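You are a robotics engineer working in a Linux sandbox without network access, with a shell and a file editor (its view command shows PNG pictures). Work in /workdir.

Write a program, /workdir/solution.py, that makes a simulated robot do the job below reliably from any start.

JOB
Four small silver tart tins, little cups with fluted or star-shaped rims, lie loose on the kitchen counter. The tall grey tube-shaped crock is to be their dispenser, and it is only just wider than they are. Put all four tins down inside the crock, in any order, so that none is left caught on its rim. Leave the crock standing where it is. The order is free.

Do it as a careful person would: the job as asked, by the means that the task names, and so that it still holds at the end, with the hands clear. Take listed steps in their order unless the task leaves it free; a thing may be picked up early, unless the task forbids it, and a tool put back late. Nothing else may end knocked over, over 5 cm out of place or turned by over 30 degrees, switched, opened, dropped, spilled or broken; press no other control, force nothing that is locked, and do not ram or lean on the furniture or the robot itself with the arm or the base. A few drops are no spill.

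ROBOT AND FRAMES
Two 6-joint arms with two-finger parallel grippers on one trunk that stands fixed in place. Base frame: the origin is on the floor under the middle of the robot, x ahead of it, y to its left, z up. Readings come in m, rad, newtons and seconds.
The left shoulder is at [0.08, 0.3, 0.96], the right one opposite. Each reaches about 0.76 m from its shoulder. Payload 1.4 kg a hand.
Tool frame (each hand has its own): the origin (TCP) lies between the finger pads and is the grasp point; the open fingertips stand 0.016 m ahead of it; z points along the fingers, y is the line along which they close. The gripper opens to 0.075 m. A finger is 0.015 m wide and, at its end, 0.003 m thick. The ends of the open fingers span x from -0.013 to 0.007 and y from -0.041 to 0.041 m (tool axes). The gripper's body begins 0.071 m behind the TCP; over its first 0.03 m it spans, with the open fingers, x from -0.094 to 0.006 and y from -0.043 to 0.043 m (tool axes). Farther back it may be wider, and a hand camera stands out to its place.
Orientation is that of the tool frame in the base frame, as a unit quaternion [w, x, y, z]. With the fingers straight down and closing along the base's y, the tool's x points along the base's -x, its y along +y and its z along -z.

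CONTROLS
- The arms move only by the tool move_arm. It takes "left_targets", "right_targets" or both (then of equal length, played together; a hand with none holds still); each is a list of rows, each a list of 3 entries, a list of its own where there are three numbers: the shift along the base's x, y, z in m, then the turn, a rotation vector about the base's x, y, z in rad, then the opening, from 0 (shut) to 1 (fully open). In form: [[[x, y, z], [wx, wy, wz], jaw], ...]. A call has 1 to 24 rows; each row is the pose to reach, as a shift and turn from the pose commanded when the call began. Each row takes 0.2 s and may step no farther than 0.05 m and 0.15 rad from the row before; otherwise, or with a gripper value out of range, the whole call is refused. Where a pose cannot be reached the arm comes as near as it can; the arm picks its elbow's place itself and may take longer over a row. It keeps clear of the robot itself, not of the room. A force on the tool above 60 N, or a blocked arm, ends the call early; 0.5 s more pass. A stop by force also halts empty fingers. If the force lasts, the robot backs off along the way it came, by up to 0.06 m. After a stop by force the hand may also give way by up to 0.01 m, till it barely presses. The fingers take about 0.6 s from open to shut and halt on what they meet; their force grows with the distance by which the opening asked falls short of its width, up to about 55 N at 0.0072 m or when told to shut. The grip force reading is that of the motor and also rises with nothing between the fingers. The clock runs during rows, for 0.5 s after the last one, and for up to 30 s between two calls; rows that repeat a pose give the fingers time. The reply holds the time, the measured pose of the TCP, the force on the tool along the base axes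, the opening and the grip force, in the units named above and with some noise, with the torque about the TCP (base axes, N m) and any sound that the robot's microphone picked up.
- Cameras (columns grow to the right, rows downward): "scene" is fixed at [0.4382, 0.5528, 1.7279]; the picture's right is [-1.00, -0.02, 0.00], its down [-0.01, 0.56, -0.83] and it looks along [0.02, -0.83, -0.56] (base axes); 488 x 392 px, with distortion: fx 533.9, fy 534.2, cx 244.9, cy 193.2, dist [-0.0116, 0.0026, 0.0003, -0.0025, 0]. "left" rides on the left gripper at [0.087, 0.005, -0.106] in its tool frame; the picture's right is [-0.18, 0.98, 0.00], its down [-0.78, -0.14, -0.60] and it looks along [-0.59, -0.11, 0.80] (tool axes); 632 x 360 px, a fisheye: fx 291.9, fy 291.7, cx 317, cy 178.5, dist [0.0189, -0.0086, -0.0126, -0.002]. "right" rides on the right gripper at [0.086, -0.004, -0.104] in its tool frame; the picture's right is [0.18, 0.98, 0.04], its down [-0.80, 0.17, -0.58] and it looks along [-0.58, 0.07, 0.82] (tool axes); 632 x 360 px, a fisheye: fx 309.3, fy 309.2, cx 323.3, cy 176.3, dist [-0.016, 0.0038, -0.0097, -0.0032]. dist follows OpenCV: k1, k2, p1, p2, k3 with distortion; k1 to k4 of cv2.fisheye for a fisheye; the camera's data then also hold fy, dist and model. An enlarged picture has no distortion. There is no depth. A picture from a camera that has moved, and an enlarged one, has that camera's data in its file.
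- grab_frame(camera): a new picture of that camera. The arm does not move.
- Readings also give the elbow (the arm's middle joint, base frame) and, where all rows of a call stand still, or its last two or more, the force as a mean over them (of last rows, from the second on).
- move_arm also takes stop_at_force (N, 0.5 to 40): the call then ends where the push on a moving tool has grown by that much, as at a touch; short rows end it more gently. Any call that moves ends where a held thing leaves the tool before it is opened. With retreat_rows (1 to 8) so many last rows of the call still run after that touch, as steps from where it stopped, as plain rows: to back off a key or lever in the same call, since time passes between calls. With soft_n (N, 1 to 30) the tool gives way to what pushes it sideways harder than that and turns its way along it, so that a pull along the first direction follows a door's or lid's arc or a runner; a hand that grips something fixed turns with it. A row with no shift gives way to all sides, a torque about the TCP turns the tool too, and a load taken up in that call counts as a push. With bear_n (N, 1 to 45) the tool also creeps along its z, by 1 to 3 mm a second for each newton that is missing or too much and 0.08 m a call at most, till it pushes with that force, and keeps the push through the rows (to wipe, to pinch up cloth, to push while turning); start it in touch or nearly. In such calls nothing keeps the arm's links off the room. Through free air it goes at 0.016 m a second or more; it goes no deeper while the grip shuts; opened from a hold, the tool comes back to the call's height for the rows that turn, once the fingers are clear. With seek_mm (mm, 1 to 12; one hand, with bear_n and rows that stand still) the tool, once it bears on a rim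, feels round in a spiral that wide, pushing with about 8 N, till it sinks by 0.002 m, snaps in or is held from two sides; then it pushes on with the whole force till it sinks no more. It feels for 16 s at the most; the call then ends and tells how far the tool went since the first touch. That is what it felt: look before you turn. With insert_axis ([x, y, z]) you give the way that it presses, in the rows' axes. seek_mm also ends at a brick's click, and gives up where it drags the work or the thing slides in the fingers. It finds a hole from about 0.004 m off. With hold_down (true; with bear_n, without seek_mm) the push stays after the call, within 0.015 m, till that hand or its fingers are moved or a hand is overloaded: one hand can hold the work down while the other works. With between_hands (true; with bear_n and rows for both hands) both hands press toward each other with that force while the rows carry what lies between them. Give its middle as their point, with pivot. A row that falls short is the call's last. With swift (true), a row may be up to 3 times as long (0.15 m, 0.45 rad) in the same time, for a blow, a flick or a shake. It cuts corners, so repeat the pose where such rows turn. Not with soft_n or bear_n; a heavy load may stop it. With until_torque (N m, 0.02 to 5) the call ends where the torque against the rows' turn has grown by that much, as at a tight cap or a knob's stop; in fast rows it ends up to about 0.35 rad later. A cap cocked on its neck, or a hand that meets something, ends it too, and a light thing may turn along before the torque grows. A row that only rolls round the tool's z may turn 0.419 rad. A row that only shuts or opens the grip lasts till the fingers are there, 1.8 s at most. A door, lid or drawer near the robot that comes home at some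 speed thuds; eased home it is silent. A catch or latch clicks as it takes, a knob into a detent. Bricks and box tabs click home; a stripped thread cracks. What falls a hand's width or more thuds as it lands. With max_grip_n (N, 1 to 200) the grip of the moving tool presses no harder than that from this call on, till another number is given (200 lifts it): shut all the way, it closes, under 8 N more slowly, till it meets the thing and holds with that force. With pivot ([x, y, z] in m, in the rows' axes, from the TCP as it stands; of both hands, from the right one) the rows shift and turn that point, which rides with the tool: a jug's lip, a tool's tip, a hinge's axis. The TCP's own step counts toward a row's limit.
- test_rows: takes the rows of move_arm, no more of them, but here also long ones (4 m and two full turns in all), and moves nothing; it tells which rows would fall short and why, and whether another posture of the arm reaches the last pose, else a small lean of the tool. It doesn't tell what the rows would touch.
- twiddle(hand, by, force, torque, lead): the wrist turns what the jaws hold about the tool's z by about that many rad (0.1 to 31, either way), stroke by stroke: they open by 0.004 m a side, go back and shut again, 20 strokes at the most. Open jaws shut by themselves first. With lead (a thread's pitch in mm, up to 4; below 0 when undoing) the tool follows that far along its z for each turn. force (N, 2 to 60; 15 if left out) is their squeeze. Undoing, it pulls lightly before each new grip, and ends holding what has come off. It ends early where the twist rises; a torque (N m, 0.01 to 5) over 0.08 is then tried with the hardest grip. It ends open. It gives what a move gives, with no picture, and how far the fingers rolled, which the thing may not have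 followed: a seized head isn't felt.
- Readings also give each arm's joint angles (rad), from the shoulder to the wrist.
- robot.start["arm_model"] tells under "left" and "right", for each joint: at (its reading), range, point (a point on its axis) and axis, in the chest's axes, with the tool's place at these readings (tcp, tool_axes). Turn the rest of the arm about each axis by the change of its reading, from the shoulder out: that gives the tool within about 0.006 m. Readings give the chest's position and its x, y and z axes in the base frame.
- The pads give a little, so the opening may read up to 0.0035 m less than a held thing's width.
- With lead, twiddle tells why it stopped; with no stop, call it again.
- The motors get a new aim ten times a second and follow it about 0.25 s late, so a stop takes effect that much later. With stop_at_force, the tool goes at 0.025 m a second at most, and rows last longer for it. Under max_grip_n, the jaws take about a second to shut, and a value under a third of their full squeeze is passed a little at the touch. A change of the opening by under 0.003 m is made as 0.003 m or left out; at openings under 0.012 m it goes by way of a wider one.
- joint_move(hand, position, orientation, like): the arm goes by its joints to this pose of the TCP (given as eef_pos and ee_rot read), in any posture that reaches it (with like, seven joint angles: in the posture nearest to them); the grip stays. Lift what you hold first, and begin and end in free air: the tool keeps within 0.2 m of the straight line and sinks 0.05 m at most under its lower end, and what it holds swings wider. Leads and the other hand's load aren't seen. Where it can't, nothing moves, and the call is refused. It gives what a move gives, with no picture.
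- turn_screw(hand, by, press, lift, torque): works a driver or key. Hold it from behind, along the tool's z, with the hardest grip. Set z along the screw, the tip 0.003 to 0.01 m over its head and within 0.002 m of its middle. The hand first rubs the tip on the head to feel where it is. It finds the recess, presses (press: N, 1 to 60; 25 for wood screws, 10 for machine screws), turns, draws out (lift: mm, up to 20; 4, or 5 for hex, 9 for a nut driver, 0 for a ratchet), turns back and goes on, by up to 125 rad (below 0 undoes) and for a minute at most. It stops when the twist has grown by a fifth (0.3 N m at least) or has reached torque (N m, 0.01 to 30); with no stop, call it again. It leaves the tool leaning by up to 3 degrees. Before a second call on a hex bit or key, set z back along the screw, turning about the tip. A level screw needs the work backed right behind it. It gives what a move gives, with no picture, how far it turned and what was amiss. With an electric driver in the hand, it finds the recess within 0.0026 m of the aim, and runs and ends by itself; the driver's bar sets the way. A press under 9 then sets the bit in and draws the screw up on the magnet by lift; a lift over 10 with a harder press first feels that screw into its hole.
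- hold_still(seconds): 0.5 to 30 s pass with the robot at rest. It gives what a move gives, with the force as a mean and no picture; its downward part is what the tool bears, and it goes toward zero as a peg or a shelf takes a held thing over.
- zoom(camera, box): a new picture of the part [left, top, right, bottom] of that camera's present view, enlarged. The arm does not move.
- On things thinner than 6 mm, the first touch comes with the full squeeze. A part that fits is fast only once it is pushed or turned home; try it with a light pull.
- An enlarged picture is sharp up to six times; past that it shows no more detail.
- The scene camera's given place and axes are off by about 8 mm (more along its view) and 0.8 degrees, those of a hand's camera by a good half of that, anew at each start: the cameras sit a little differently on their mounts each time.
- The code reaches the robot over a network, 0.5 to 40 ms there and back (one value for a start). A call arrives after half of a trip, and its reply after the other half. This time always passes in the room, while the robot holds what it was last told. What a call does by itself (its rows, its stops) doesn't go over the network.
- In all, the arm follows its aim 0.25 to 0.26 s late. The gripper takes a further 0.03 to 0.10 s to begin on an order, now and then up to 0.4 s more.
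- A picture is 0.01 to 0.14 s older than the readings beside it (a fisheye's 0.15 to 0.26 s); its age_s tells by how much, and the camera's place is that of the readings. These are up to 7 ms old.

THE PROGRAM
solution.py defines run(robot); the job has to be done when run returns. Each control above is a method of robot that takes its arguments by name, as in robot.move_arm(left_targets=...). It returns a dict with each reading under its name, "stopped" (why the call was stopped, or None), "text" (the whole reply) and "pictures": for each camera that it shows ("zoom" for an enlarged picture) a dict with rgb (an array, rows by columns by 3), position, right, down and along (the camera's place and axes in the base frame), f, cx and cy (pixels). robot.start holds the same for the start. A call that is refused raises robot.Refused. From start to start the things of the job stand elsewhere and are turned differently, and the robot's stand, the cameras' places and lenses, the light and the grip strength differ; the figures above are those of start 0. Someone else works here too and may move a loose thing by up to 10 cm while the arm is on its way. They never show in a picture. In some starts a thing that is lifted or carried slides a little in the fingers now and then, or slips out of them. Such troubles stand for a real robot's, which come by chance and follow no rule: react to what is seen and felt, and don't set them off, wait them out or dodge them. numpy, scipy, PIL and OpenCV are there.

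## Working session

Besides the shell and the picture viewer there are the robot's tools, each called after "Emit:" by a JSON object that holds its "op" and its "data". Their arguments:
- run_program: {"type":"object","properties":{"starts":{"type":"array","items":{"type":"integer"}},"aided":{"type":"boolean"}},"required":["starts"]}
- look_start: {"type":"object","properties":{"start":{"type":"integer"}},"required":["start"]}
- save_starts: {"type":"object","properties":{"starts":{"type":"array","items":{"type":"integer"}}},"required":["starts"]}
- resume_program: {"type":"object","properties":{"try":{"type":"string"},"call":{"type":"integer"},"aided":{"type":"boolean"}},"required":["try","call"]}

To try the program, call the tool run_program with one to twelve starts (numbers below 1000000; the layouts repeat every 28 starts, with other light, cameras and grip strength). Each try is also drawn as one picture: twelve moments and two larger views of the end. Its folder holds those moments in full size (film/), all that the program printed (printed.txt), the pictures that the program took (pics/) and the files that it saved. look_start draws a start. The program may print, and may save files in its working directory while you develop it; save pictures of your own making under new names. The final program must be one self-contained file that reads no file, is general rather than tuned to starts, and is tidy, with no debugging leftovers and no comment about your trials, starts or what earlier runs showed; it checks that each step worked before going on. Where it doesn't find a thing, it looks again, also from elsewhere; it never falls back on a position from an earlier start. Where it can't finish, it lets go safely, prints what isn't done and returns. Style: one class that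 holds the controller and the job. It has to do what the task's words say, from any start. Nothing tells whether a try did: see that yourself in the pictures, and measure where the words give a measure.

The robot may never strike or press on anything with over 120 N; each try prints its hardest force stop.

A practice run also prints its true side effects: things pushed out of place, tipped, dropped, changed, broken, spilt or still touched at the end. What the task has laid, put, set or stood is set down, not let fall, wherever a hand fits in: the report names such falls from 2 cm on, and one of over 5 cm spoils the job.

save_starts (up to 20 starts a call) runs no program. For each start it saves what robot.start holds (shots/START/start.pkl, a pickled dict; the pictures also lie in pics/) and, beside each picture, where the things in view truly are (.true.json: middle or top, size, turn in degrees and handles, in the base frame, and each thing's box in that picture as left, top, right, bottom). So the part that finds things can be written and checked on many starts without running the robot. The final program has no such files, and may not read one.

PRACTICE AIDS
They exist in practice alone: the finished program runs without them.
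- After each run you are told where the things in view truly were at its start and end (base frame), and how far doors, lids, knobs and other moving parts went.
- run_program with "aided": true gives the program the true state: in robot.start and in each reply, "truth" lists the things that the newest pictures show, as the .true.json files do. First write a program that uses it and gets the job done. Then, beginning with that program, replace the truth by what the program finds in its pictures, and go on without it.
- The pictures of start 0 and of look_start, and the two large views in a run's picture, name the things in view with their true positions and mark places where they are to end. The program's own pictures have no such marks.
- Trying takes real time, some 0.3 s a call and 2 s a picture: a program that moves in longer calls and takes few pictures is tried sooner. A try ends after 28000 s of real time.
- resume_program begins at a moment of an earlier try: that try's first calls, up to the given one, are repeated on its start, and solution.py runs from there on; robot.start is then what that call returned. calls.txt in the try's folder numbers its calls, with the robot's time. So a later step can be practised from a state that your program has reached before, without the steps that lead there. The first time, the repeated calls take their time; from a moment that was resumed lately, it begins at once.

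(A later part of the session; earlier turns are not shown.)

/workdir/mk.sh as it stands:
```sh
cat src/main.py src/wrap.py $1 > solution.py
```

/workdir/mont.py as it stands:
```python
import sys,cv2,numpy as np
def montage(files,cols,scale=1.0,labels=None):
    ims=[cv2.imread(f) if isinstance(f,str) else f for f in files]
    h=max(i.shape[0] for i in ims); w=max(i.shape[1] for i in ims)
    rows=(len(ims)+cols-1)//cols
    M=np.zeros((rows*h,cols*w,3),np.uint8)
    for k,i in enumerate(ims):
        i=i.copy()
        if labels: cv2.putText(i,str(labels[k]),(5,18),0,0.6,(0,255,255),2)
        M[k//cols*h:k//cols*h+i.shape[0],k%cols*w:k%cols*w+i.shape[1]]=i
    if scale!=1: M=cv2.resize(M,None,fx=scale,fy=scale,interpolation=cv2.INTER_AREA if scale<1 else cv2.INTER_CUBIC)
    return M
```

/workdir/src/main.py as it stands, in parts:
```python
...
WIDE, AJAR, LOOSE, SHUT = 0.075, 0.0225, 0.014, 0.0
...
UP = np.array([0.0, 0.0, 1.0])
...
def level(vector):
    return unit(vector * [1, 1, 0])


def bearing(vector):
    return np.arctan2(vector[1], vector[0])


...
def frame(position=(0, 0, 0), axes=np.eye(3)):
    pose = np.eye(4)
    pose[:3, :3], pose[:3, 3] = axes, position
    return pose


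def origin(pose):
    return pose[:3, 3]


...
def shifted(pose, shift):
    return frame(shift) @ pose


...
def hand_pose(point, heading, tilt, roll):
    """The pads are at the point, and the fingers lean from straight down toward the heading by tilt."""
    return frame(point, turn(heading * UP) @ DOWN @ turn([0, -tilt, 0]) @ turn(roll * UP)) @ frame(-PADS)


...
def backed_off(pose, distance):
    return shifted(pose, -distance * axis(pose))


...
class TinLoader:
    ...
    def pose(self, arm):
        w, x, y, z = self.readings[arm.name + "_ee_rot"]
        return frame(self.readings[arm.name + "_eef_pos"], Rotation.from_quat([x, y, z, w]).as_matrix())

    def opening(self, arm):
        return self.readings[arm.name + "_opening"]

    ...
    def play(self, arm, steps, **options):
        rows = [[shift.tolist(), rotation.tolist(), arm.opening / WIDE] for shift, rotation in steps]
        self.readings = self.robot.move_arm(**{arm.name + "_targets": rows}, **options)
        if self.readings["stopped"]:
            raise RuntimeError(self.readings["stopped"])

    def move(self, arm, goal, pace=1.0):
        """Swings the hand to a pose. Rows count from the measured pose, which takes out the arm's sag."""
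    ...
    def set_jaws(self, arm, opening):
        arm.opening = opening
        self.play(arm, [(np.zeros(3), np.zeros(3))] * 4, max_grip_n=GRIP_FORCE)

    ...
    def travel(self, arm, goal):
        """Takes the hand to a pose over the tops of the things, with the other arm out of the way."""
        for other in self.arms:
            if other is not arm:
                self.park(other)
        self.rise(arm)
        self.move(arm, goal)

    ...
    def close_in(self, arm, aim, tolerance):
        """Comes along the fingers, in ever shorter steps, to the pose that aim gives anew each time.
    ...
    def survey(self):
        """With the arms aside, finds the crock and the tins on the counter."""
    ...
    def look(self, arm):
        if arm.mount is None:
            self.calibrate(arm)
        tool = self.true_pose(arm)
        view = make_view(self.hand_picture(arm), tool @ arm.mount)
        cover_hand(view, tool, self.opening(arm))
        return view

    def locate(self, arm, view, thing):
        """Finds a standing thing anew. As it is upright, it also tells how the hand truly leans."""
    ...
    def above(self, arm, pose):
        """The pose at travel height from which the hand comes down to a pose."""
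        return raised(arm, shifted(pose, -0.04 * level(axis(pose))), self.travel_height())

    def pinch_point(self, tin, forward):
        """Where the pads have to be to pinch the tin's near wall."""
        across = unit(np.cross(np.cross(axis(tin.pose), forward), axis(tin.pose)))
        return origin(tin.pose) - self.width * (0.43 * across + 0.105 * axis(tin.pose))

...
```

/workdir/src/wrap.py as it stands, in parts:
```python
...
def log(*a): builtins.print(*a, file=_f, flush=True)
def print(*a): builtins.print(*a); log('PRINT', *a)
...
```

```bash
cd /workdir && cat > x3.py <<'E'

VARS = [(68, 0.003, 0.004, 0.012), (68, 0.003, 0.004, 0.010), (68, 0.0, 0.0, 0.011), (58, 0.005, 0.006, 0), (58, 0.002, 0.003, 0)]
def hook(job, tap):
    job.survey()
    arm = job.arms[1]
    tin = sorted(job.tins, key=lambda t: (t.kind != 10))[0]; roll = -np.pi / 2
    fw = level(origin(tin.pose) - arm.base); home = None; res = []
    job.travel(arm, job.above(arm, hand_pose(job.pinch_point(tin, fw), bearing(fw), 1.1, roll)))
    arm.opening = AJAR
    for t, d, s, op in VARS * 6:
        def aim():
            job.locate(arm, job.look(arm), tin)
            return hand_pose(job.pinch_point(tin, fw) + d * fw, bearing(fw), np.radians(t), roll) @ frame([0.003, 0, 0])
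        try:
            job.close_in(arm, aim, 0.0025)
            if home is None: home = job.pose(arm)
            p0 = origin(tin.pose).copy(); arm.opening = op; P = job.pose(arm)
            try:
                job.play(arm, [(-s * UP, np.zeros(3))] * 4, max_grip_n=20)
                if op: job.play(arm, [(-k * 0.008 * fw, np.zeros(3)) for k in (1, 2, 3, 4, 5, 5)])
            except RuntimeError as e: log(e)
            o = job.opening(arm)
            job.set_jaws(arm, AJAR)
            if op:
                aim(); res.append('%.0f ' % ((p0 - origin(tin.pose)) @ fw * 1000))
                job.move(arm, shifted(P, (origin(home) - origin(P)) @ fw * fw), 0.3)
            else: res.append('%.0f' % (o * 1000))
            log('RES', res[-1])
            job.move(arm, shifted(backed_off(job.pose(arm), 0.04), 0.025 * UP), 0.5)
        except RuntimeError as e:
            print(e); break
    print([''.join(res[i::5]) for i in range(5)])
    job.work = lambda: None
E
sh mk.sh x3.py
```

```text
(no output)
```

Emit:
{"op": "run_program", "data": {"starts": [135,163,191], "aided": true}}

```text
start 135: the program ran to its end; ended at 407 s after 475 calls; force stops 0; side effects: none; picture: runs/017_start135/film.png
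truly, at the start (base frame, m): tart tin middle [0.51, -0.074, 0.857], turned 25.0 degrees; utensil crock middle [0.633, 0.118, 0.914], turned -73.0 degrees; tart tin middle [0.708, -0.065, 0.857], turned 70.0 degrees; tart tin middle [0.485, 0.145, 0.857], turned 38.0 degrees; tart tin middle [0.479, 0.026, 0.857], turned -78.0 degrees; candle drawer middle [0.623, 0.083, 0.73], slid to 0.0 (shut 0.0, open 0.337); slotted wooden block middle [0.787, 0.222, 0.945], turned -8.0 degrees
truly, at the end (base frame, m): tart tin middle [0.487, -0.083, 0.857], turned 28.0 degrees; utensil crock middle [0.633, 0.118, 0.914], turned -73.0 degrees; tart tin middle [0.722, -0.138, 0.857], turned -48.0 degrees; tart tin middle [0.485, 0.145, 0.857], turned 38.0 degrees; tart tin middle [0.479, 0.026, 0.857], turned -78.0 degrees; drinking water tap middle [0.888, -0.321, 0.899], turned to -0.0 degrees (shut 0.0, open 50.0); candle drawer middle [0.623, 0.083, 0.73], slid to 0.0 (shut 0.0, open 0.337); paddle board middle [0.998, -0.261, 0.985], turned 2.0 degrees; hot tap middle [0.934, -0.408, 0.894], turned to 0.0 degrees (shut 0.0, open 70.0); faucet spout middle [0.886, -0.458, 0.915], turned to 0.0 degrees (shut 0.0, open 92.0); slotted wooden block middle [0.787, 0.222, 0.945], turned -8.0 degrees; paper towel roll middle [0.904, 0.005, 1.222], turned to -0.0 degrees (shut 0.0, open 360.0)
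truly, parts that move: candle drawer slides from 0 (shut) to 337 (open) mm: 0 at the start, 0 to 0 on the way, 0 at the end; drinking water tap turns from 0 (shut) to 50 (open) degrees: -0 at the start, -0 to -0 on the way, -0 at the end; faucet spout turns from 0 (shut) to 92 (open) degrees: 0 at the start, 0 to 0 on the way, 0 at the end; hot tap turns from 0 (shut) to 70 (open) degrees: 0 at the start, 0 to 0 on the way, 0 at the end; paper towel roll turns from 0 (shut) to 360 (open) degrees: -0 at the start, -0 to -0 on the way, -0 at the end
['26 24 23 28 24 22 ', '28 32 33 31 25 23 ', '22 36 23 32 23 31 ', '243432', '423444']
time 407 cpu 34 pics 198

start 163: the program ran to its end; ended at 45 s after 37 calls; force stops 1, the hardest at 60 N; side effects: none; picture: runs/017_start163/film.png
truly, at the start (base frame, m): tart tin middle [0.51, -0.074, 0.857], turned 25.0 degrees; utensil crock middle [0.633, 0.118, 0.914], turned -73.0 degrees; tart tin middle [0.708, -0.065, 0.857], turned 70.0 degrees; tart tin middle [0.485, 0.145, 0.857], turned 38.0 degrees; tart tin middle [0.479, 0.026, 0.857], turned -78.0 degrees; candle drawer middle [0.623, 0.083, 0.73], slid to 0.0 (shut 0.0, open 0.337); slotted wooden block middle [0.787, 0.222, 0.945], turned -8.0 degrees
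truly, at the end (base frame, m): tart tin middle [0.51, -0.074, 0.857], turned 25.0 degrees; utensil crock middle [0.633, 0.118, 0.914], turned -73.0 degrees; tart tin middle [0.708, -0.065, 0.857], turned 70.0 degrees; tart tin middle [0.485, 0.145, 0.857], turned 38.0 degrees; tart tin middle [0.479, 0.026, 0.857], turned -78.0 degrees; candle drawer middle [0.623, 0.083, 0.73], slid to 0.0 (shut 0.0, open 0.337); drinking water tap middle [0.888, -0.321, 0.899], turned to -0.0 degrees (shut 0.0, open 50.0); slotted wooden block middle [0.787, 0.222, 0.945], turned -8.0 degrees; paddle board middle [0.998, -0.261, 0.985], turned 2.0 degrees; hot tap middle [0.934, -0.408, 0.894], turned to 0.0 degrees (shut 0.0, open 70.0); faucet spout middle [0.886, -0.458, 0.915], turned to 0.0 degrees (shut 0.0, open 92.0); paper towel roll middle [0.904, 0.005, 1.222], turned to -0.0 degrees (shut 0.0, open 360.0)
truly, parts that move: candle drawer slides from 0 (shut) to 337 (open) mm: 0 at the start, 0 to 0 on the way, 0 at the end; paper towel roll turns from 0 (shut) to 360 (open) degrees: -0 at the start, -0 to -0 on the way, -0 at the end; drinking water tap turns from 0 (shut) to 50 (open) degrees: -0 at the start, -0 to -0 on the way, -0 at the end; faucet spout turns from 0 (shut) to 92 (open) degrees: 0 at the start, 0 to 0 on the way, 0 at the end; hot tap turns from 0 (shut) to 70 (open) degrees: 0 at the start, 0 to 0 on the way, 0 at the end
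stopped in row 3 (right hand): the force on the tool passed its limit at 60 N (the readings are from after the stop); the commanded pose is now the measured one
['', '', '', '', '']
time 45 cpu 9 pics 23

start 191: the program ran to its end; ended at 388 s after 430 calls; force stops 0; side effects: none; picture: runs/017_start191/film.png
truly, at the start (base frame, m): tart tin middle [0.51, -0.074, 0.857], turned 25.0 degrees; utensil crock middle [0.633, 0.118, 0.914], turned -73.0 degrees; tart tin middle [0.708, -0.065, 0.857], turned 70.0 degrees; tart tin middle [0.485, 0.145, 0.857], turned 38.0 degrees; tart tin middle [0.479, 0.026, 0.857], turned -78.0 degrees; candle drawer middle [0.623, 0.083, 0.73], slid to 0.0 (shut 0.0, open 0.337); slotted wooden block middle [0.787, 0.222, 0.945], turned -8.0 degrees
truly, at the end (base frame, m): tart tin middle [0.479, -0.084, 0.857], turned 28.0 degrees; utensil crock middle [0.633, 0.118, 0.914], turned -73.0 degrees; tart tin middle [0.721, -0.143, 0.857], turned 20.0 degrees; tart tin middle [0.485, 0.145, 0.857], turned 38.0 degrees; tart tin middle [0.479, 0.026, 0.857], turned -78.0 degrees; drinking water tap middle [0.888, -0.321, 0.899], turned to -0.0 degrees (shut 0.0, open 50.0); candle drawer middle [0.623, 0.083, 0.73], slid to 0.0 (shut 0.0, open 0.337); paddle board middle [0.998, -0.261, 0.985], turned 2.0 degrees; hot tap middle [0.934, -0.408, 0.894], turned to 0.0 degrees (shut 0.0, open 70.0); faucet spout middle [0.886, -0.458, 0.915], turned to 0.0 degrees (shut 0.0, open 92.0); slotted wooden block middle [0.787, 0.222, 0.945], turned -8.0 degrees; paper towel roll middle [0.904, 0.005, 1.222], turned to -0.0 degrees (shut 0.0, open 360.0)
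truly, parts that move: candle drawer slides from 0 (shut) to 337 (open) mm: 0 at the start, 0 to 0 on the way, 0 at the end; paper towel roll turns from 0 (shut) to 360 (open) degrees: -0 at the start, -0 to -0 on the way, -0 at the end; drinking water tap turns from 0 (shut) to 50 (open) degrees: -0 at the start, -0 to -0 on the way, -0 at the end; faucet spout turns from 0 (shut) to 92 (open) degrees: 0 at the start, 0 to 0 on the way, 0 at the end; hot tap turns from 0 (shut) to 70 (open) degrees: 0 at the start, 0 to 0 on the way, 0 at the end
['32 32 17 36 -5 30 ', '35 34 31 38 25 28 ', '-5 33 37 39 28 31 ', '232346', '323225']
time 388 cpu 34 pics 179
```

```bash
cd /workdir && tail -14 runs/017_start163/out.txt | cut -c1-330; python3 show.py 3 017_start163 '^2[0-9] '; ls runs/017_start163/film
```

```text
MEASURE 0.06262299725492634 0.8521624219373143 0.06255642121302014 0.06300026149239486 0.06378896882494005 0.847
SURVEY 20 [(0, 0.87, [639, 113, 982]), (6, 0.73, [466, 14, 871]), (6, 0.76, [497, -85, 871]), (5, 0.8, [472, 132, 871]), (10, 0.66, [693, -76, 871])] glimpses []
  t=27.3 park/rise left n=3 d=[-10, 3, 29] rot=0 at [545, 168, 1049] err [5, -1, -8] F [-3.8, 1.2, -4.4] open 0.075 
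  t=32.2 travel/park left n=21 d=[-248, 414, 6] rot=129 at [295, 582, 1066] err [-2, 0, 10] F [1.7, 2.7, 3.3] open 0.075 
  t=34.3 travel/park left n=8 d=[-116, 24, -8] rot=41 at [181, 609, 1055] err [2, 3, -2] F [0.5, 1.9, 2.8] open 0.075 
  t=39.0 travel right n=21 d=[407, 270, 3] rot=131 at [582, -335, 1064] err [-2, 1, 8] F [-1.0, -0.1, 1.5] open 0.075 
  t=41.1 travel right n=8 d=[39, 234, -7] rot=43 at [623, -101, 1059] err [2, 0, 2] F [-1.9, -0.7, 2.1] open 0.075 
 pic 21 LOC kind 10 q 0.77 [687, -67, 899] err [-21, -2, 32] lean [-2.7  7.1  0. ] 
  t=43.9 close_in right n=7 d=[-2, 8, -148] rot=5 at [624, -94, 912] err [3, 0, 1] F [3.3, 0.3, 0.7] open 0.0223 
 pic 22 LOC kind 10 q 0.75 [690, -62, 893] err [-18, 3, 26] lean [-2.4  5.8 -0. ] 
  t=45.1 close_in right n=3 d=[23, 13, -16] rot=0 at [638, -86, 896] err [-10, -6, 1] F [1.6, 0.9, 0.7] open 0.0223 ['stops so far: 1, the hardest at 60 N', 'stopped in row 3 (right hand): the force on the tool passed its limit at 60 N (the readings are from after the stop); the commanded pose is now the measured one']
PRINT stopped in row 3 (right hand): the force on the tool passed its limit at 60 N (the readings are from after the stop); the commanded pose is now the measured one
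PRINT ['', '', '', '', '']
PRINT time 45 cpu 9 pics 23
00_0s.png
01_7s.png
02_7s.png
03_13s.png
04_22s.png
05_22s.png
06_27s.png
07_27s.png
08_34s.png
09_41s.png
10_41s.png
11_45s.png
```

View /workdir/runs/017_start163/film.png

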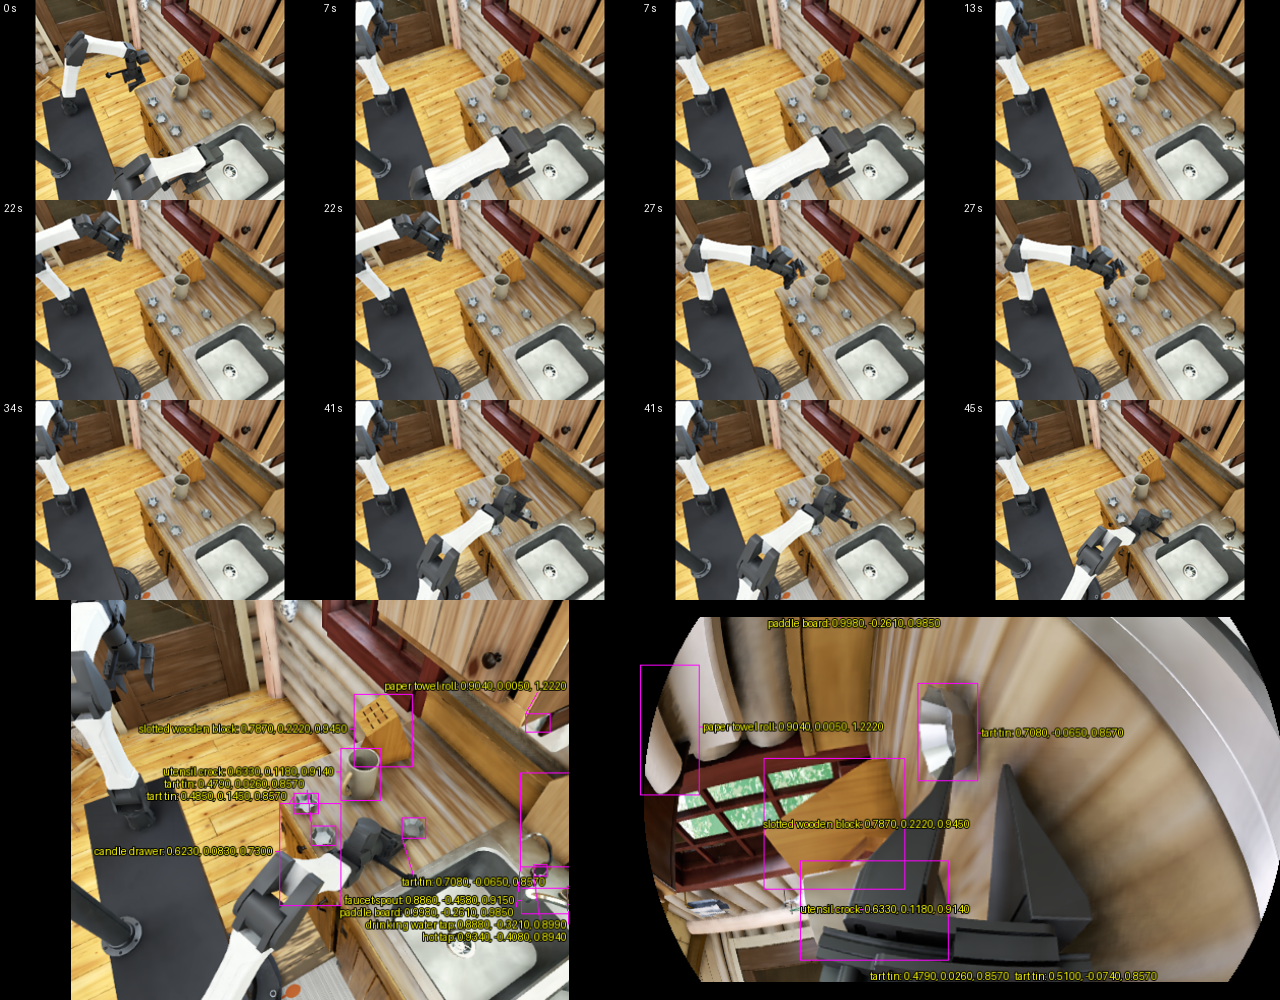

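```bash
cd /workdir && sed -n 1,470p src/main.py
```

```text
"""Puts four tart tins down inside the tall crock.

The scene camera finds the crock and the tins by their rims. Each tin is pinched by its near wall, lowered
into the crock's mouth and let go, all under the eye of the hand's camera, which is first set right by
where its own fingers show. Poses are 4 x 4 matrices; a thing's origin is the middle of its rim.
"""
from functools import partial
from itertools import product
from types import SimpleNamespace

import cv2
import numpy as np
from numpy.linalg import inv, norm
from scipy.spatial.transform import Rotation

TIN_COUNT = 4
USUAL_WIDTH = 0.066

# Shapes, in tin widths. A thing's kind is the number of lobes of its rim.
TIN_WAVES = {5: 0.198, 6: 0.113, 10: 0.058}
TIN_RADIUS, TIN_HEIGHT, TIN_WALL, TIN_TAPER = 0.466, 0.295, 0.025, 0.735
CROCK = 0
CROCK_BORE, CROCK_RADIUS, CROCK_FOOT, CROCK_SIDE = 0.621, 0.691, 0.668, 2.02
CROCK_HEIGHT, HANDLE_REACH = 2.08, 1.4

# A finger's outline in the tool frame, from its root over the tip and back, with the jaws shut.
FINGER = np.array([[6, 26, -64], [6, 26, -56], [6.3, 20.8, -44], [6.1, 7.7, -12.1], [5.9, 2.8, 15.8],
                   [5.5, 0, 15.1], [-5, 0, 15.2], [-17.3, 0, 1.6], [-43, 1.7, -26.8], [-75, 3.5, -62]]) / 1000
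# Balls (x, y, z, radius) that cover the fingers, the gripper, the wrist and the camera.
HAND = np.array([[0, 0, 0, 18], [-10, 0, -30, 28], [-45, 0, -50, 25], [-19, 20, -78, 30], [-19, -20, -78, 30],
                 [-69, 20, -78, 30], [-69, -20, -78, 30], [-44, 0, -120, 32], [-44, 0, -166, 50],
                 [-44, 0, -230, 45], [35, 0, -125, 22], [90, 0, -113, 28]]) / 1000
# The point between the fingertips that pinches a tin's wall.
PADS = np.array([0, 0, 0.01])

WIDE, AJAR, LOOSE, SHUT = 0.075, 0.0225, 0.014, 0.0
GRIP_FORCE = 20
WALL_SLOPE, MOST_TILT = np.radians(26), np.radians(71)
SCANT, ENOUGH, AMPLE = 0.025, 0.06, 0.13
EASY_REACH = 0.33
FAINT_EDGE = 0.012
SURE, POSSIBLE = 0.48, 0.3

UP = np.array([0.0, 0.0, 1.0])
DOWN = np.diag([-1.0, 1.0, -1.0])


# Geometry

def unit(vectors):
    return vectors / (norm(vectors, axis=-1, keepdims=True) + 1e-12)


def level(vector):
    return unit(vector * [1, 1, 0])


def bearing(vector):
    return np.arctan2(vector[1], vector[0])


def turn(vector):
    return Rotation.from_rotvec(vector).as_matrix()


def turn_between(pose, goal):
    return Rotation.from_matrix(goal[:3, :3] @ pose[:3, :3].T).as_rotvec()


def frame(position=(0, 0, 0), axes=np.eye(3)):
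    pose = np.eye(4)
    pose[:3, :3], pose[:3, 3] = axes, position
    return pose


def origin(pose):
    return pose[:3, 3]


def axis(pose):
    return pose[:3, 2]


def shifted(pose, shift):
    return frame(shift) @ pose


def turned(pose, rotation, pivot):
    return frame(pivot - rotation @ pivot, rotation) @ pose


def place(pose, points):
    return np.asarray(points) @ pose[:3, :3].T + origin(pose)


def ring(radius, height, count=30):
    angle = np.arange(count) * 2 * np.pi / count
    return np.column_stack([radius * np.cos(angle), radius * np.sin(angle), np.full(count, height)])


def along(corners, per_side, closed=True):
    """Points spread over the sides of a polygon, and the sides' directions there."""
    sides = np.roll(corners, -1, 0) - corners
    if not closed:
        corners, sides = corners[:-1], sides[:-1]
    share = ((np.arange(per_side) + 0.5) / per_side)[:, None]
    return (corners[:, None] + share * sides[:, None]).reshape(-1, 3), np.repeat(unit(sides), per_side, 0)


# Models. An edge is a point, the point across from it if it is a band (else the same), and a direction.

def line(points, ways):
    return np.stack([points, points, ways], 1)


def band(corners, other_corners, per_side):
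    return np.stack([along(other_corners, per_side)[0], *along(corners, per_side)], 1)


def tin_radius(kind, angle=np.arange(30) * np.pi / 15):
    return TIN_RADIUS * (1 + TIN_WAVES[kind] * np.cos(kind * angle))


def tin_hull(pose, width, margin=0.0):
    return place(pose, width * np.vstack([ring(0.5 + margin, 0), ring(0.35 + margin, -TIN_HEIGHT)]))


def tin_edges(kind, eye):
    """The rim, and as much of the floor's border as the wall leaves in sight."""
    radius = tin_radius(kind)
    floor = line(*along(ring(radius * TIN_TAPER, -TIN_HEIGHT), 2))
    rays = floor[:, :1] + unit(eye - floor[:, :1]) * np.linspace(0.04, 1, 25)[:, None]
    x, y, z = np.moveaxis(rays, 2, 0)
    wall = tin_radius(kind, np.arctan2(y, x)) * (1 + (1 - TIN_TAPER - 2 * TIN_WALL) * z / TIN_HEIGHT - 2 * TIN_WALL)
    hidden = ((z < 0.02) & (np.hypot(x, y) > wall - 0.005)).any(1)
    return np.concatenate([band(ring(radius, 0), ring(radius - TIN_WALL, 0), 3), floor[~hidden]])


def crock_edges(eye):
    """The rim, the near half of the foot and the outline of both sides."""
    bore, foot = ring(CROCK_BORE, 0, 72), line(*along(ring(CROCK_FOOT, -CROCK_SIDE, 72), 1))[::2]
    edges = [line(*along(bore, 1)), band(bore, ring(CROCK_RADIUS, 0, 72), 1),
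             foot[foot[:, 0, :2] @ eye[:2] > CROCK_FOOT ** 2]]
    spread = np.arccos(min(1, CROCK_RADIUS / norm(eye[:2])))
    side = np.array([[CROCK_RADIUS, 0, -0.15], [CROCK_FOOT, 0, -CROCK_SIDE]])
    edges += [line(*along(side @ turn((bearing(eye) + angle) * UP).T, 16, False)) for angle in (-spread, spread)]
    return np.concatenate(edges)


def rims(kind):
    """The rim of a kind of thing in each of its distinct turns: (turn, points, directions)."""
    if kind == CROCK:
        circles = [along(ring(radius, 0, 90), 1) for radius in (CROCK_BORE, CROCK_BORE, CROCK_RADIUS)]
        return [(np.eye(3), *np.concatenate(circles, 1))]
    points, ways = along(ring(tin_radius(kind) - TIN_WALL / 2, 0), 4)
    turns = [turn(yaw * UP) for yaw in np.radians(np.arange(0, 360 // kind, 6))]
    return [(axes, points @ axes.T, ways @ axes.T) for axes in turns]


def fingers(opening):
    return [(FINGER + [0, opening / 2, 0]) * [1, side, 1] for side in (1, -1)]


# Pictures

def camera_pose(picture):
    axes = np.column_stack([picture[key] for key in ("right", "down", "along")])
    return frame(picture["position"], Rotation.from_matrix(axes).as_matrix())


def slope_tensor(tone):
    """Per pixel: edge energy, and the same weighted by cos and sin of twice the edge normal's angle."""
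    gx, gy = (cv2.Scharr(tone, cv2.CV_32F, order, 1 - order, scale=1 / 32) for order in (1, 0))
    xx, yy, xy = (gx * gx).mean(2), (gy * gy).mean(2), (gx * gy).mean(2)
    return np.dstack([xx + yy, xx - yy, 2 * xy])


def make_view(picture, pose):
    """A picture made ready for edge matching; free marks the pixels that may be used."""
    tone = np.log(np.asarray(picture["rgb"], np.float32) + 30)
    grey = tone.mean(2, keepdims=True)
    tone = cv2.GaussianBlur(grey, (0, 0), 0.8)[..., None] + 2 * cv2.GaussianBlur(tone - grey, (0, 0), 1.3)
    free = np.zeros(tone.shape[:2], np.float32)
    free[3:-3, 3:-3] = 1
    return SimpleNamespace(eye=origin(pose), axes=pose[:3, :3], f=picture["f"], tone=tone, free=free,
                           middle=np.array([picture["cx"], picture["cy"]]), slopes=slope_tensor(tone))


def project(view, points):
    local = (points - view.eye) @ view.axes
    return view.middle + view.f * local[..., :2] / np.maximum(local[..., 2:], 0.01)


def sample(image, pixels):
    if pixels.ndim == 2:
        return sample(image, pixels[None])[0]
    return cv2.remap(image, np.clip(pixels, -9, 9999).astype(np.float32), None, cv2.INTER_LINEAR)


def cover(view, points):
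    """Leaves what a convex body hides out of the view."""
    outline = cv2.convexHull(np.int32(project(view, points)))
    cv2.fillConvexPoly(view.free, outline, 0)
    cv2.polylines(view.free, [outline], True, 0, 8)


def cover_hand(view, tool, opening):
    for finger in fingers(opening):
        root = [finger[0, 0], finger[-1, 1], finger[0, 2]]
        for corner, next_corner in zip(finger, finger[1:]):
            cover(view, place(tool, [root, corner, next_corner]))
        cover(view, place(tool, list(product((-0.094, 0.008), (0, 1.2 * finger[0, 1]), (-0.062, -0.11)))))


def edge_peaks(view, edges, reach):
    """How clearly the picture shows each edge at each sideways step of up to reach pixels, and their normals."""
    steps = np.arange(-reach, reach + 0.1, 0.5)
    first, second = project(view, edges[:, 0]), project(view, edges[:, 1])
    normals = unit(project(view, edges[:, 0] + 1e-4 * edges[:, 2]) - first)[:, ::-1] * [1, -1]
    half = np.abs(((second - first) * normals).sum(1, keepdims=True)) / 2
    half = np.where(half > 0, np.maximum(half, 1.1), 0)
    nx, ny = normals[:, :1], normals[:, 1:]
    strength = 0
    for side in (-1, 1):
        pixels = (first + second)[:, None] / 2 + (steps + side * half)[..., None] * normals[:, None]
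        total, cos2, sin2 = np.moveaxis(sample(view.slopes, pixels), 2, 0)
        aligned = 2.5 * (cos2 * (nx * nx - ny * ny) + sin2 * 2 * nx * ny) - 1.5 * total
        strength = strength + np.maximum(aligned, 0) ** 0.25 * sample(view.free, pixels) / 2
    strength = strength ** 2
    crest = strength >= cv2.dilate(strength, np.ones((1, 5)))
    crest[:, [0, -1]] = False
    share = strength / (cv2.dilate(strength, np.ones((1, 21))) + 1e-9)
    return steps, crest * share * strength ** 2 / (strength ** 2 + FAINT_EDGE ** 2), normals


def fit(view, model, start, scale, slack):
    """Moves a model till its edges lie on the picture's; slack is how far (m, rad) it may be off.

    Gives the pose and the share of the edges in sight that the picture bears out."""
    pose, prior = start, np.diag(np.repeat(slack, 3) ** -2.0)
    for reach in (14, 10, 7, 5, 4, 4):
        edges = model(place(inv(pose), view.eye) / scale) @ pose[:3, :3].T
        edges[:, :2] = edges[:, :2] * scale + origin(pose)
        in_sight = sample(view.free, project(view, edges[:, 0])) > 0.9
        if in_sight.mean() < 0.4:
            return pose, 0.0
        steps, peaks, normals = edge_peaks(view, edges[in_sight], reach)
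        points = edges[in_sight, :2].mean(1)
        local = (points - view.eye) @ view.axes
        pull = np.column_stack([normals, -(normals * local[:, :2]).sum(1) / local[:, 2]])
        pull = view.f / local[:, 2:] * pull @ view.axes.T
        jacobian = np.hstack([pull, np.cross(points - origin(pose), pull)])
        moved, change = np.r_[origin(pose) - origin(start), turn_between(start, pose)], np.zeros(6)
        for blur in reach * np.geomspace(0.45, 0.2, 6):
            belief = peaks * np.exp(-0.5 * ((steps - (jacobian @ change)[:, None]) / blur) ** 2)
            mass = belief.sum(1) + 1e-9
            weighted = jacobian.T * (mass / (mass + 0.3) / (2 * blur) ** 2)
            change = np.linalg.solve(weighted @ jacobian + prior, weighted @ (belief @ steps / mass) - prior @ moved)
        pose = frame(origin(pose) + change[:3], turn(change[3:]) @ pose[:3, :3])
    return pose, (peaks * np.exp(-0.5 * steps ** 2)).max(1).mean()


def fit_thing(view, kind, guess, width):
    model = crock_edges if kind == CROCK else partial(tin_edges, kind)
    pose, quality = fit(view, model, guess, width, (0.1 * norm(origin(guess) - view.eye), 0.2))
    toppled = axis(pose) @ axis(guess) < np.cos(0.26)
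    return SimpleNamespace(kind=kind, pose=pose, quality=0.0 if toppled else quality)


def edge_directions(tone):
    """Per pixel: cos and sin of twice the edge normal's angle, weighted by how well the edge stands out."""
    slopes = cv2.GaussianBlur(slope_tensor(tone), (0, 0), 0.7)
    energy = slopes[..., 0] + 0.5 * cv2.GaussianBlur(slopes[..., 0], (0, 0), 2.5) + (1.5 * FAINT_EDGE) ** 2
    return slopes[..., 1:] / energy[..., None]


def direction_votes(ways):
    return np.column_stack([ways[:, 1] ** 2 - ways[:, 0] ** 2, -2 * ways[:, 0] * ways[:, 1]]) / len(ways)


def find_mount(picture, mount, opening):
    """A hand camera's pose in its tool frame, corrected by where the fingers show, and the fit's quality."""
    view = make_view(picture, mount)
    points, ways = np.concatenate([along(finger[2:-1], 8, False) for finger in fingers(opening)], 1)
    votes = direction_votes(unit(project(view, points + 1e-4 * ways) - project(view, points)))
    shifts = np.mgrid[-12:13, -10:11, -12:13].reshape(3, -1).T * 0.0015
    field = cv2.GaussianBlur(edge_directions(view.tone), (0, 0), 2)
    score = (sample(field, project(view, points + shifts[:, None])) * votes).sum((1, 2))
    fits = []
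    for _ in range(8):
        shift = shifts[score.argmax()]
        score[norm(shifts - shift, axis=1) < 0.004] = -1
        fits.append(fit(view, lambda eye: line(points, ways), frame(shift), 1, (0.005, 0.004)))
    pose, quality = max(fits, key=lambda result: result[1])
    return inv(pose) @ mount, quality


def plane_field(views, grid, cell):
    """The pictures' edge directions, laid out on a flat grid of points as if seen from straight above it."""
    field = np.zeros((*grid.shape[:2], 2), np.float32)
    for view in views:
        pixels = project(view, grid)
        free = cv2.erode(sample(view.free, pixels), np.ones((5, 5))) > 0.9
        if free.any():
            per_cell = cell * view.f / norm(grid[free].mean(0) - view.eye)
            tone = cv2.GaussianBlur(view.tone, (0, 0), max(0.3, 0.35 * per_cell))
            field[free] = edge_directions(sample(tone, pixels))[free]
    return cv2.GaussianBlur(field, (0, 0), 0.7)


def likely_rims(views, plane, reach, kinds, width, doubt, count):
    """The likeliest rims within reach of a plane's origin, as (kind, pose).

    The plane's distance may be off by the share doubt; a rim is put at the depth that its size tells."""
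    cell, pad = width / 60, 52
    ticks = [cell * np.arange(-half, half + 1) for half in np.full(2, np.divide(reach, cell) + pad, int)]
    grid = place(plane, np.stack(np.meshgrid(*ticks, 0.0), -1)[:, :, 0])
    field, grid = plane_field(views, grid, cell), grid[pad:-pad, pad:-pad]
    best, which, shapes = np.full(grid.shape[:2], -1, np.float32), np.zeros(grid.shape[:2], int), []
    for kind in kinds:
        scales = 1 + np.linspace(-doubt, doubt, 2 * round(doubt / (0.025 if kind == CROCK else 0.04)) + 1)
        for (axes, points, ways), scale in product(rims(kind), scales):
            columns, rows, _ = np.rint(points * scale * width / cell + pad).astype(int).T
            stamp = np.zeros((2 * pad + 1, 2 * pad + 1, 2), np.float32)
            np.add.at(stamp, (rows, columns), direction_votes(ways))
            score = cv2.matchTemplate(field, stamp, cv2.TM_CCORR)
            which[score > best] = len(shapes)
            np.maximum(best, score, out=best)
            shapes.append((kind, axes, scale))
    found, eye = [], views[0].eye
    for _ in range(count):
        row, column = np.unravel_index(best.argmax(), best.shape)
        kind, axes, scale = shapes[which[row, column]]
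        found.append((kind, frame(eye + (grid[row, column] - eye) / scale, plane[:3, :3] @ axes)))
        cv2.circle(best, (int(column), int(row)), min(30, len(best) // 8), -1, -1)
    return found


def find_near(view, thing, width, reach, doubt=0.08):
    """The best match for a thing within reach of where it is expected; nearer ones are preferred."""
    guesses = [(thing.kind, thing.pose)] + likely_rims([view], thing.pose, reach, [thing.kind], width, doubt, 4)
    found = [fit_thing(view, kind, guess, width) for kind, guess in guesses]
    return max(found, key=lambda seen: (seen.quality > SURE, seen.quality - 3 * apart(seen, thing)))


def shows_inside(view, thing):
    """False for a rim so nearly edge-on that any straight line would match it."""
    return axis(thing.pose) @ unit(view.eye - origin(thing.pose)) > 0.37


def find_askew(view, thing, width, reach):
    """As find_near, for a tin that may lean any way. None if it isn't there."""
    for tilt in sorted(product(np.radians([0, -18, 18, -36, 36]), repeat=2), key=norm)[:21]:
        guess = SimpleNamespace(kind=thing.kind, pose=thing.pose @ frame(axes=turn([*tilt, 0])))
        if shows_inside(view, guess):
            seen = find_near(view, guess, width, reach, 0.12)
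            if seen.quality > SURE and shows_inside(view, seen):
                return seen
    return None


def apart(thing, other):
    return norm(origin(thing.pose) - origin(other.pose))


# Arms

def make_arm(name, start):
    model, chest = start["arm_model"][name], np.array(start["chest position"])
    points, axes = np.array(model["point"]) + chest, np.array(model["axis"])
    base = np.r_[points[0, :2], points[1, 2]]
    wrist = points[6] + axes[6] * ((points[5] - points[6]) @ axes[6])
    upper, fore, link = points[3] - points[1], points[4] - points[3], wrist - points[4]
    return SimpleNamespace(
        name=name, base=base, shoulder=norm(points[1] - base), upper=norm(upper), fore=norm(fore), link=norm(link),
        wrist=np.array(model["tool_axes"]) @ (wrist - chest - model["tcp"]),
        most_fold=np.arccos(unit(fore) @ unit(link)) - model["at"][4] + model["range"][4][1],
        most_bend=np.ptp(model["range"][5]) / 2, most_roll=model["range"][6][1],
        opening=WIDE, mount=None, lean=np.eye(3), load=None, taken_at=None)


def hand_pose(point, heading, tilt, roll):
    """The pads are at the point, and the fingers lean from straight down toward the heading by tilt."""
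    return frame(point, turn(heading * UP) @ DOWN @ turn([0, -tilt, 0]) @ turn(roll * UP)) @ frame(-PADS)


def posture_of(arm, pose):
    """The arm's swing about its base, the TCP's place in the swung frame and the wrist's pitch, bend and roll."""
    swing = bearing(place(pose, arm.wrist) - arm.base)
    local = inv(frame(arm.base, turn(swing * UP))) @ pose
    return np.r_[swing, origin(local), Rotation.from_matrix(DOWN @ local[:3, :3]).as_euler("YXZ")]


def pose_of(arm, posture):
    local = frame(posture[1:4], DOWN @ Rotation.from_euler("YXZ", posture[4:]).as_matrix())
    return frame(arm.base, turn(posture[0] * UP)) @ local


def spare(arm, pose):
    """How far (rad) the arm is from full stretch and the wrist from full fold; below zero it is out of reach."""
    pitch = posture_of(arm, pose)[4]
    wrist = place(pose, arm.wrist) - arm.base
    out, up = norm(wrist[:2]) - arm.shoulder + arm.link * np.sin(pitch), wrist[2] + arm.link * np.cos(pitch)
    span = np.hypot(out, up)
    if not 0.12 < span < arm.upper + arm.fore:
        return -1.0
    stretch = (arm.upper + arm.fore - span) / np.interp(-pitch, (0.9, 1.15), (0.2, 0.05))
    rise = np.arctan2(up, out) - np.arccos((span ** 2 + arm.fore ** 2 - arm.upper ** 2) / (2 * span * arm.fore))
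    return min(stretch, arm.most_fold - rise - np.pi / 2 - pitch)


def drawn_in(arm, pose, margin):
    """The pose tilted and brought nearer to the arm's base as far as it takes to have that margin to spare."""
    outward = level(origin(pose) - arm.base)
    most = max(0, (origin(pose) - arm.base) @ outward - EASY_REACH)
    for tilt in np.arange(0, 0.7, 0.006):
        option = shifted(turned(pose, turn(tilt * np.cross(outward, UP)), origin(pose)), -min(tilt / 3, most) * outward)
        if spare(arm, option) > margin:
            return option
    return pose


def raised(arm, pose, height):
    return drawn_in(arm, shifted(pose, (height - pose[2, 3]) * UP), AMPLE)


def path_between(arm, start, goal, count):
    """Poses that swing the hand from start to goal, nowhere nearer to the joints' limits than at its ends."""
    margin = min(spare(arm, start), spare(arm, goal), AMPLE) - 0.01
    postures = np.linspace(posture_of(arm, start), posture_of(arm, goal), count + 1)
    return [drawn_in(arm, pose_of(arm, posture), margin) for posture in postures]


def backed_off(pose, distance):
    return shifted(pose, -distance * axis(pose))


def tilt_of(pose):
    return np.arccos(np.clip(-pose[2, 2], -1, 1))


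def steepest_pose(arm, point, heading, roll, least_tilt=WALL_SLOPE, margin=ENOUGH):
    """The least tilted pose in which the hand can come to a point along its fingers, or None."""
    for tilt in np.arange(least_tilt, MOST_TILT, np.radians(2)):
        pose = hand_pose(point, heading, tilt, roll)
        wrist_spare = [arm.most_bend, arm.most_roll] - np.abs(posture_of(arm, pose)[5:])
        if min(spare(arm, pose), spare(arm, backed_off(pose, 0.06)), *wrist_spare) > margin:
            return pose
    return None


class TinLoader:
    """The controller and the job. A step that doesn't work raises RuntimeError."""

    def __init__(self, robot):
        self.robot = robot
        self.readings = robot.start
        self.arms = [make_arm(name, robot.start) for name in ("left", "right")]
        picture = robot.start["pictures"]["scene"]
        self.scene = make_view(picture, camera_pose(picture))
        self.width = USUAL_WIDTH
        self.counter = None
        self.crock = None
        self.tins = []
        self.glimpses = []
        self.inside = 0

    # Moving

    def pose(self, arm):
```

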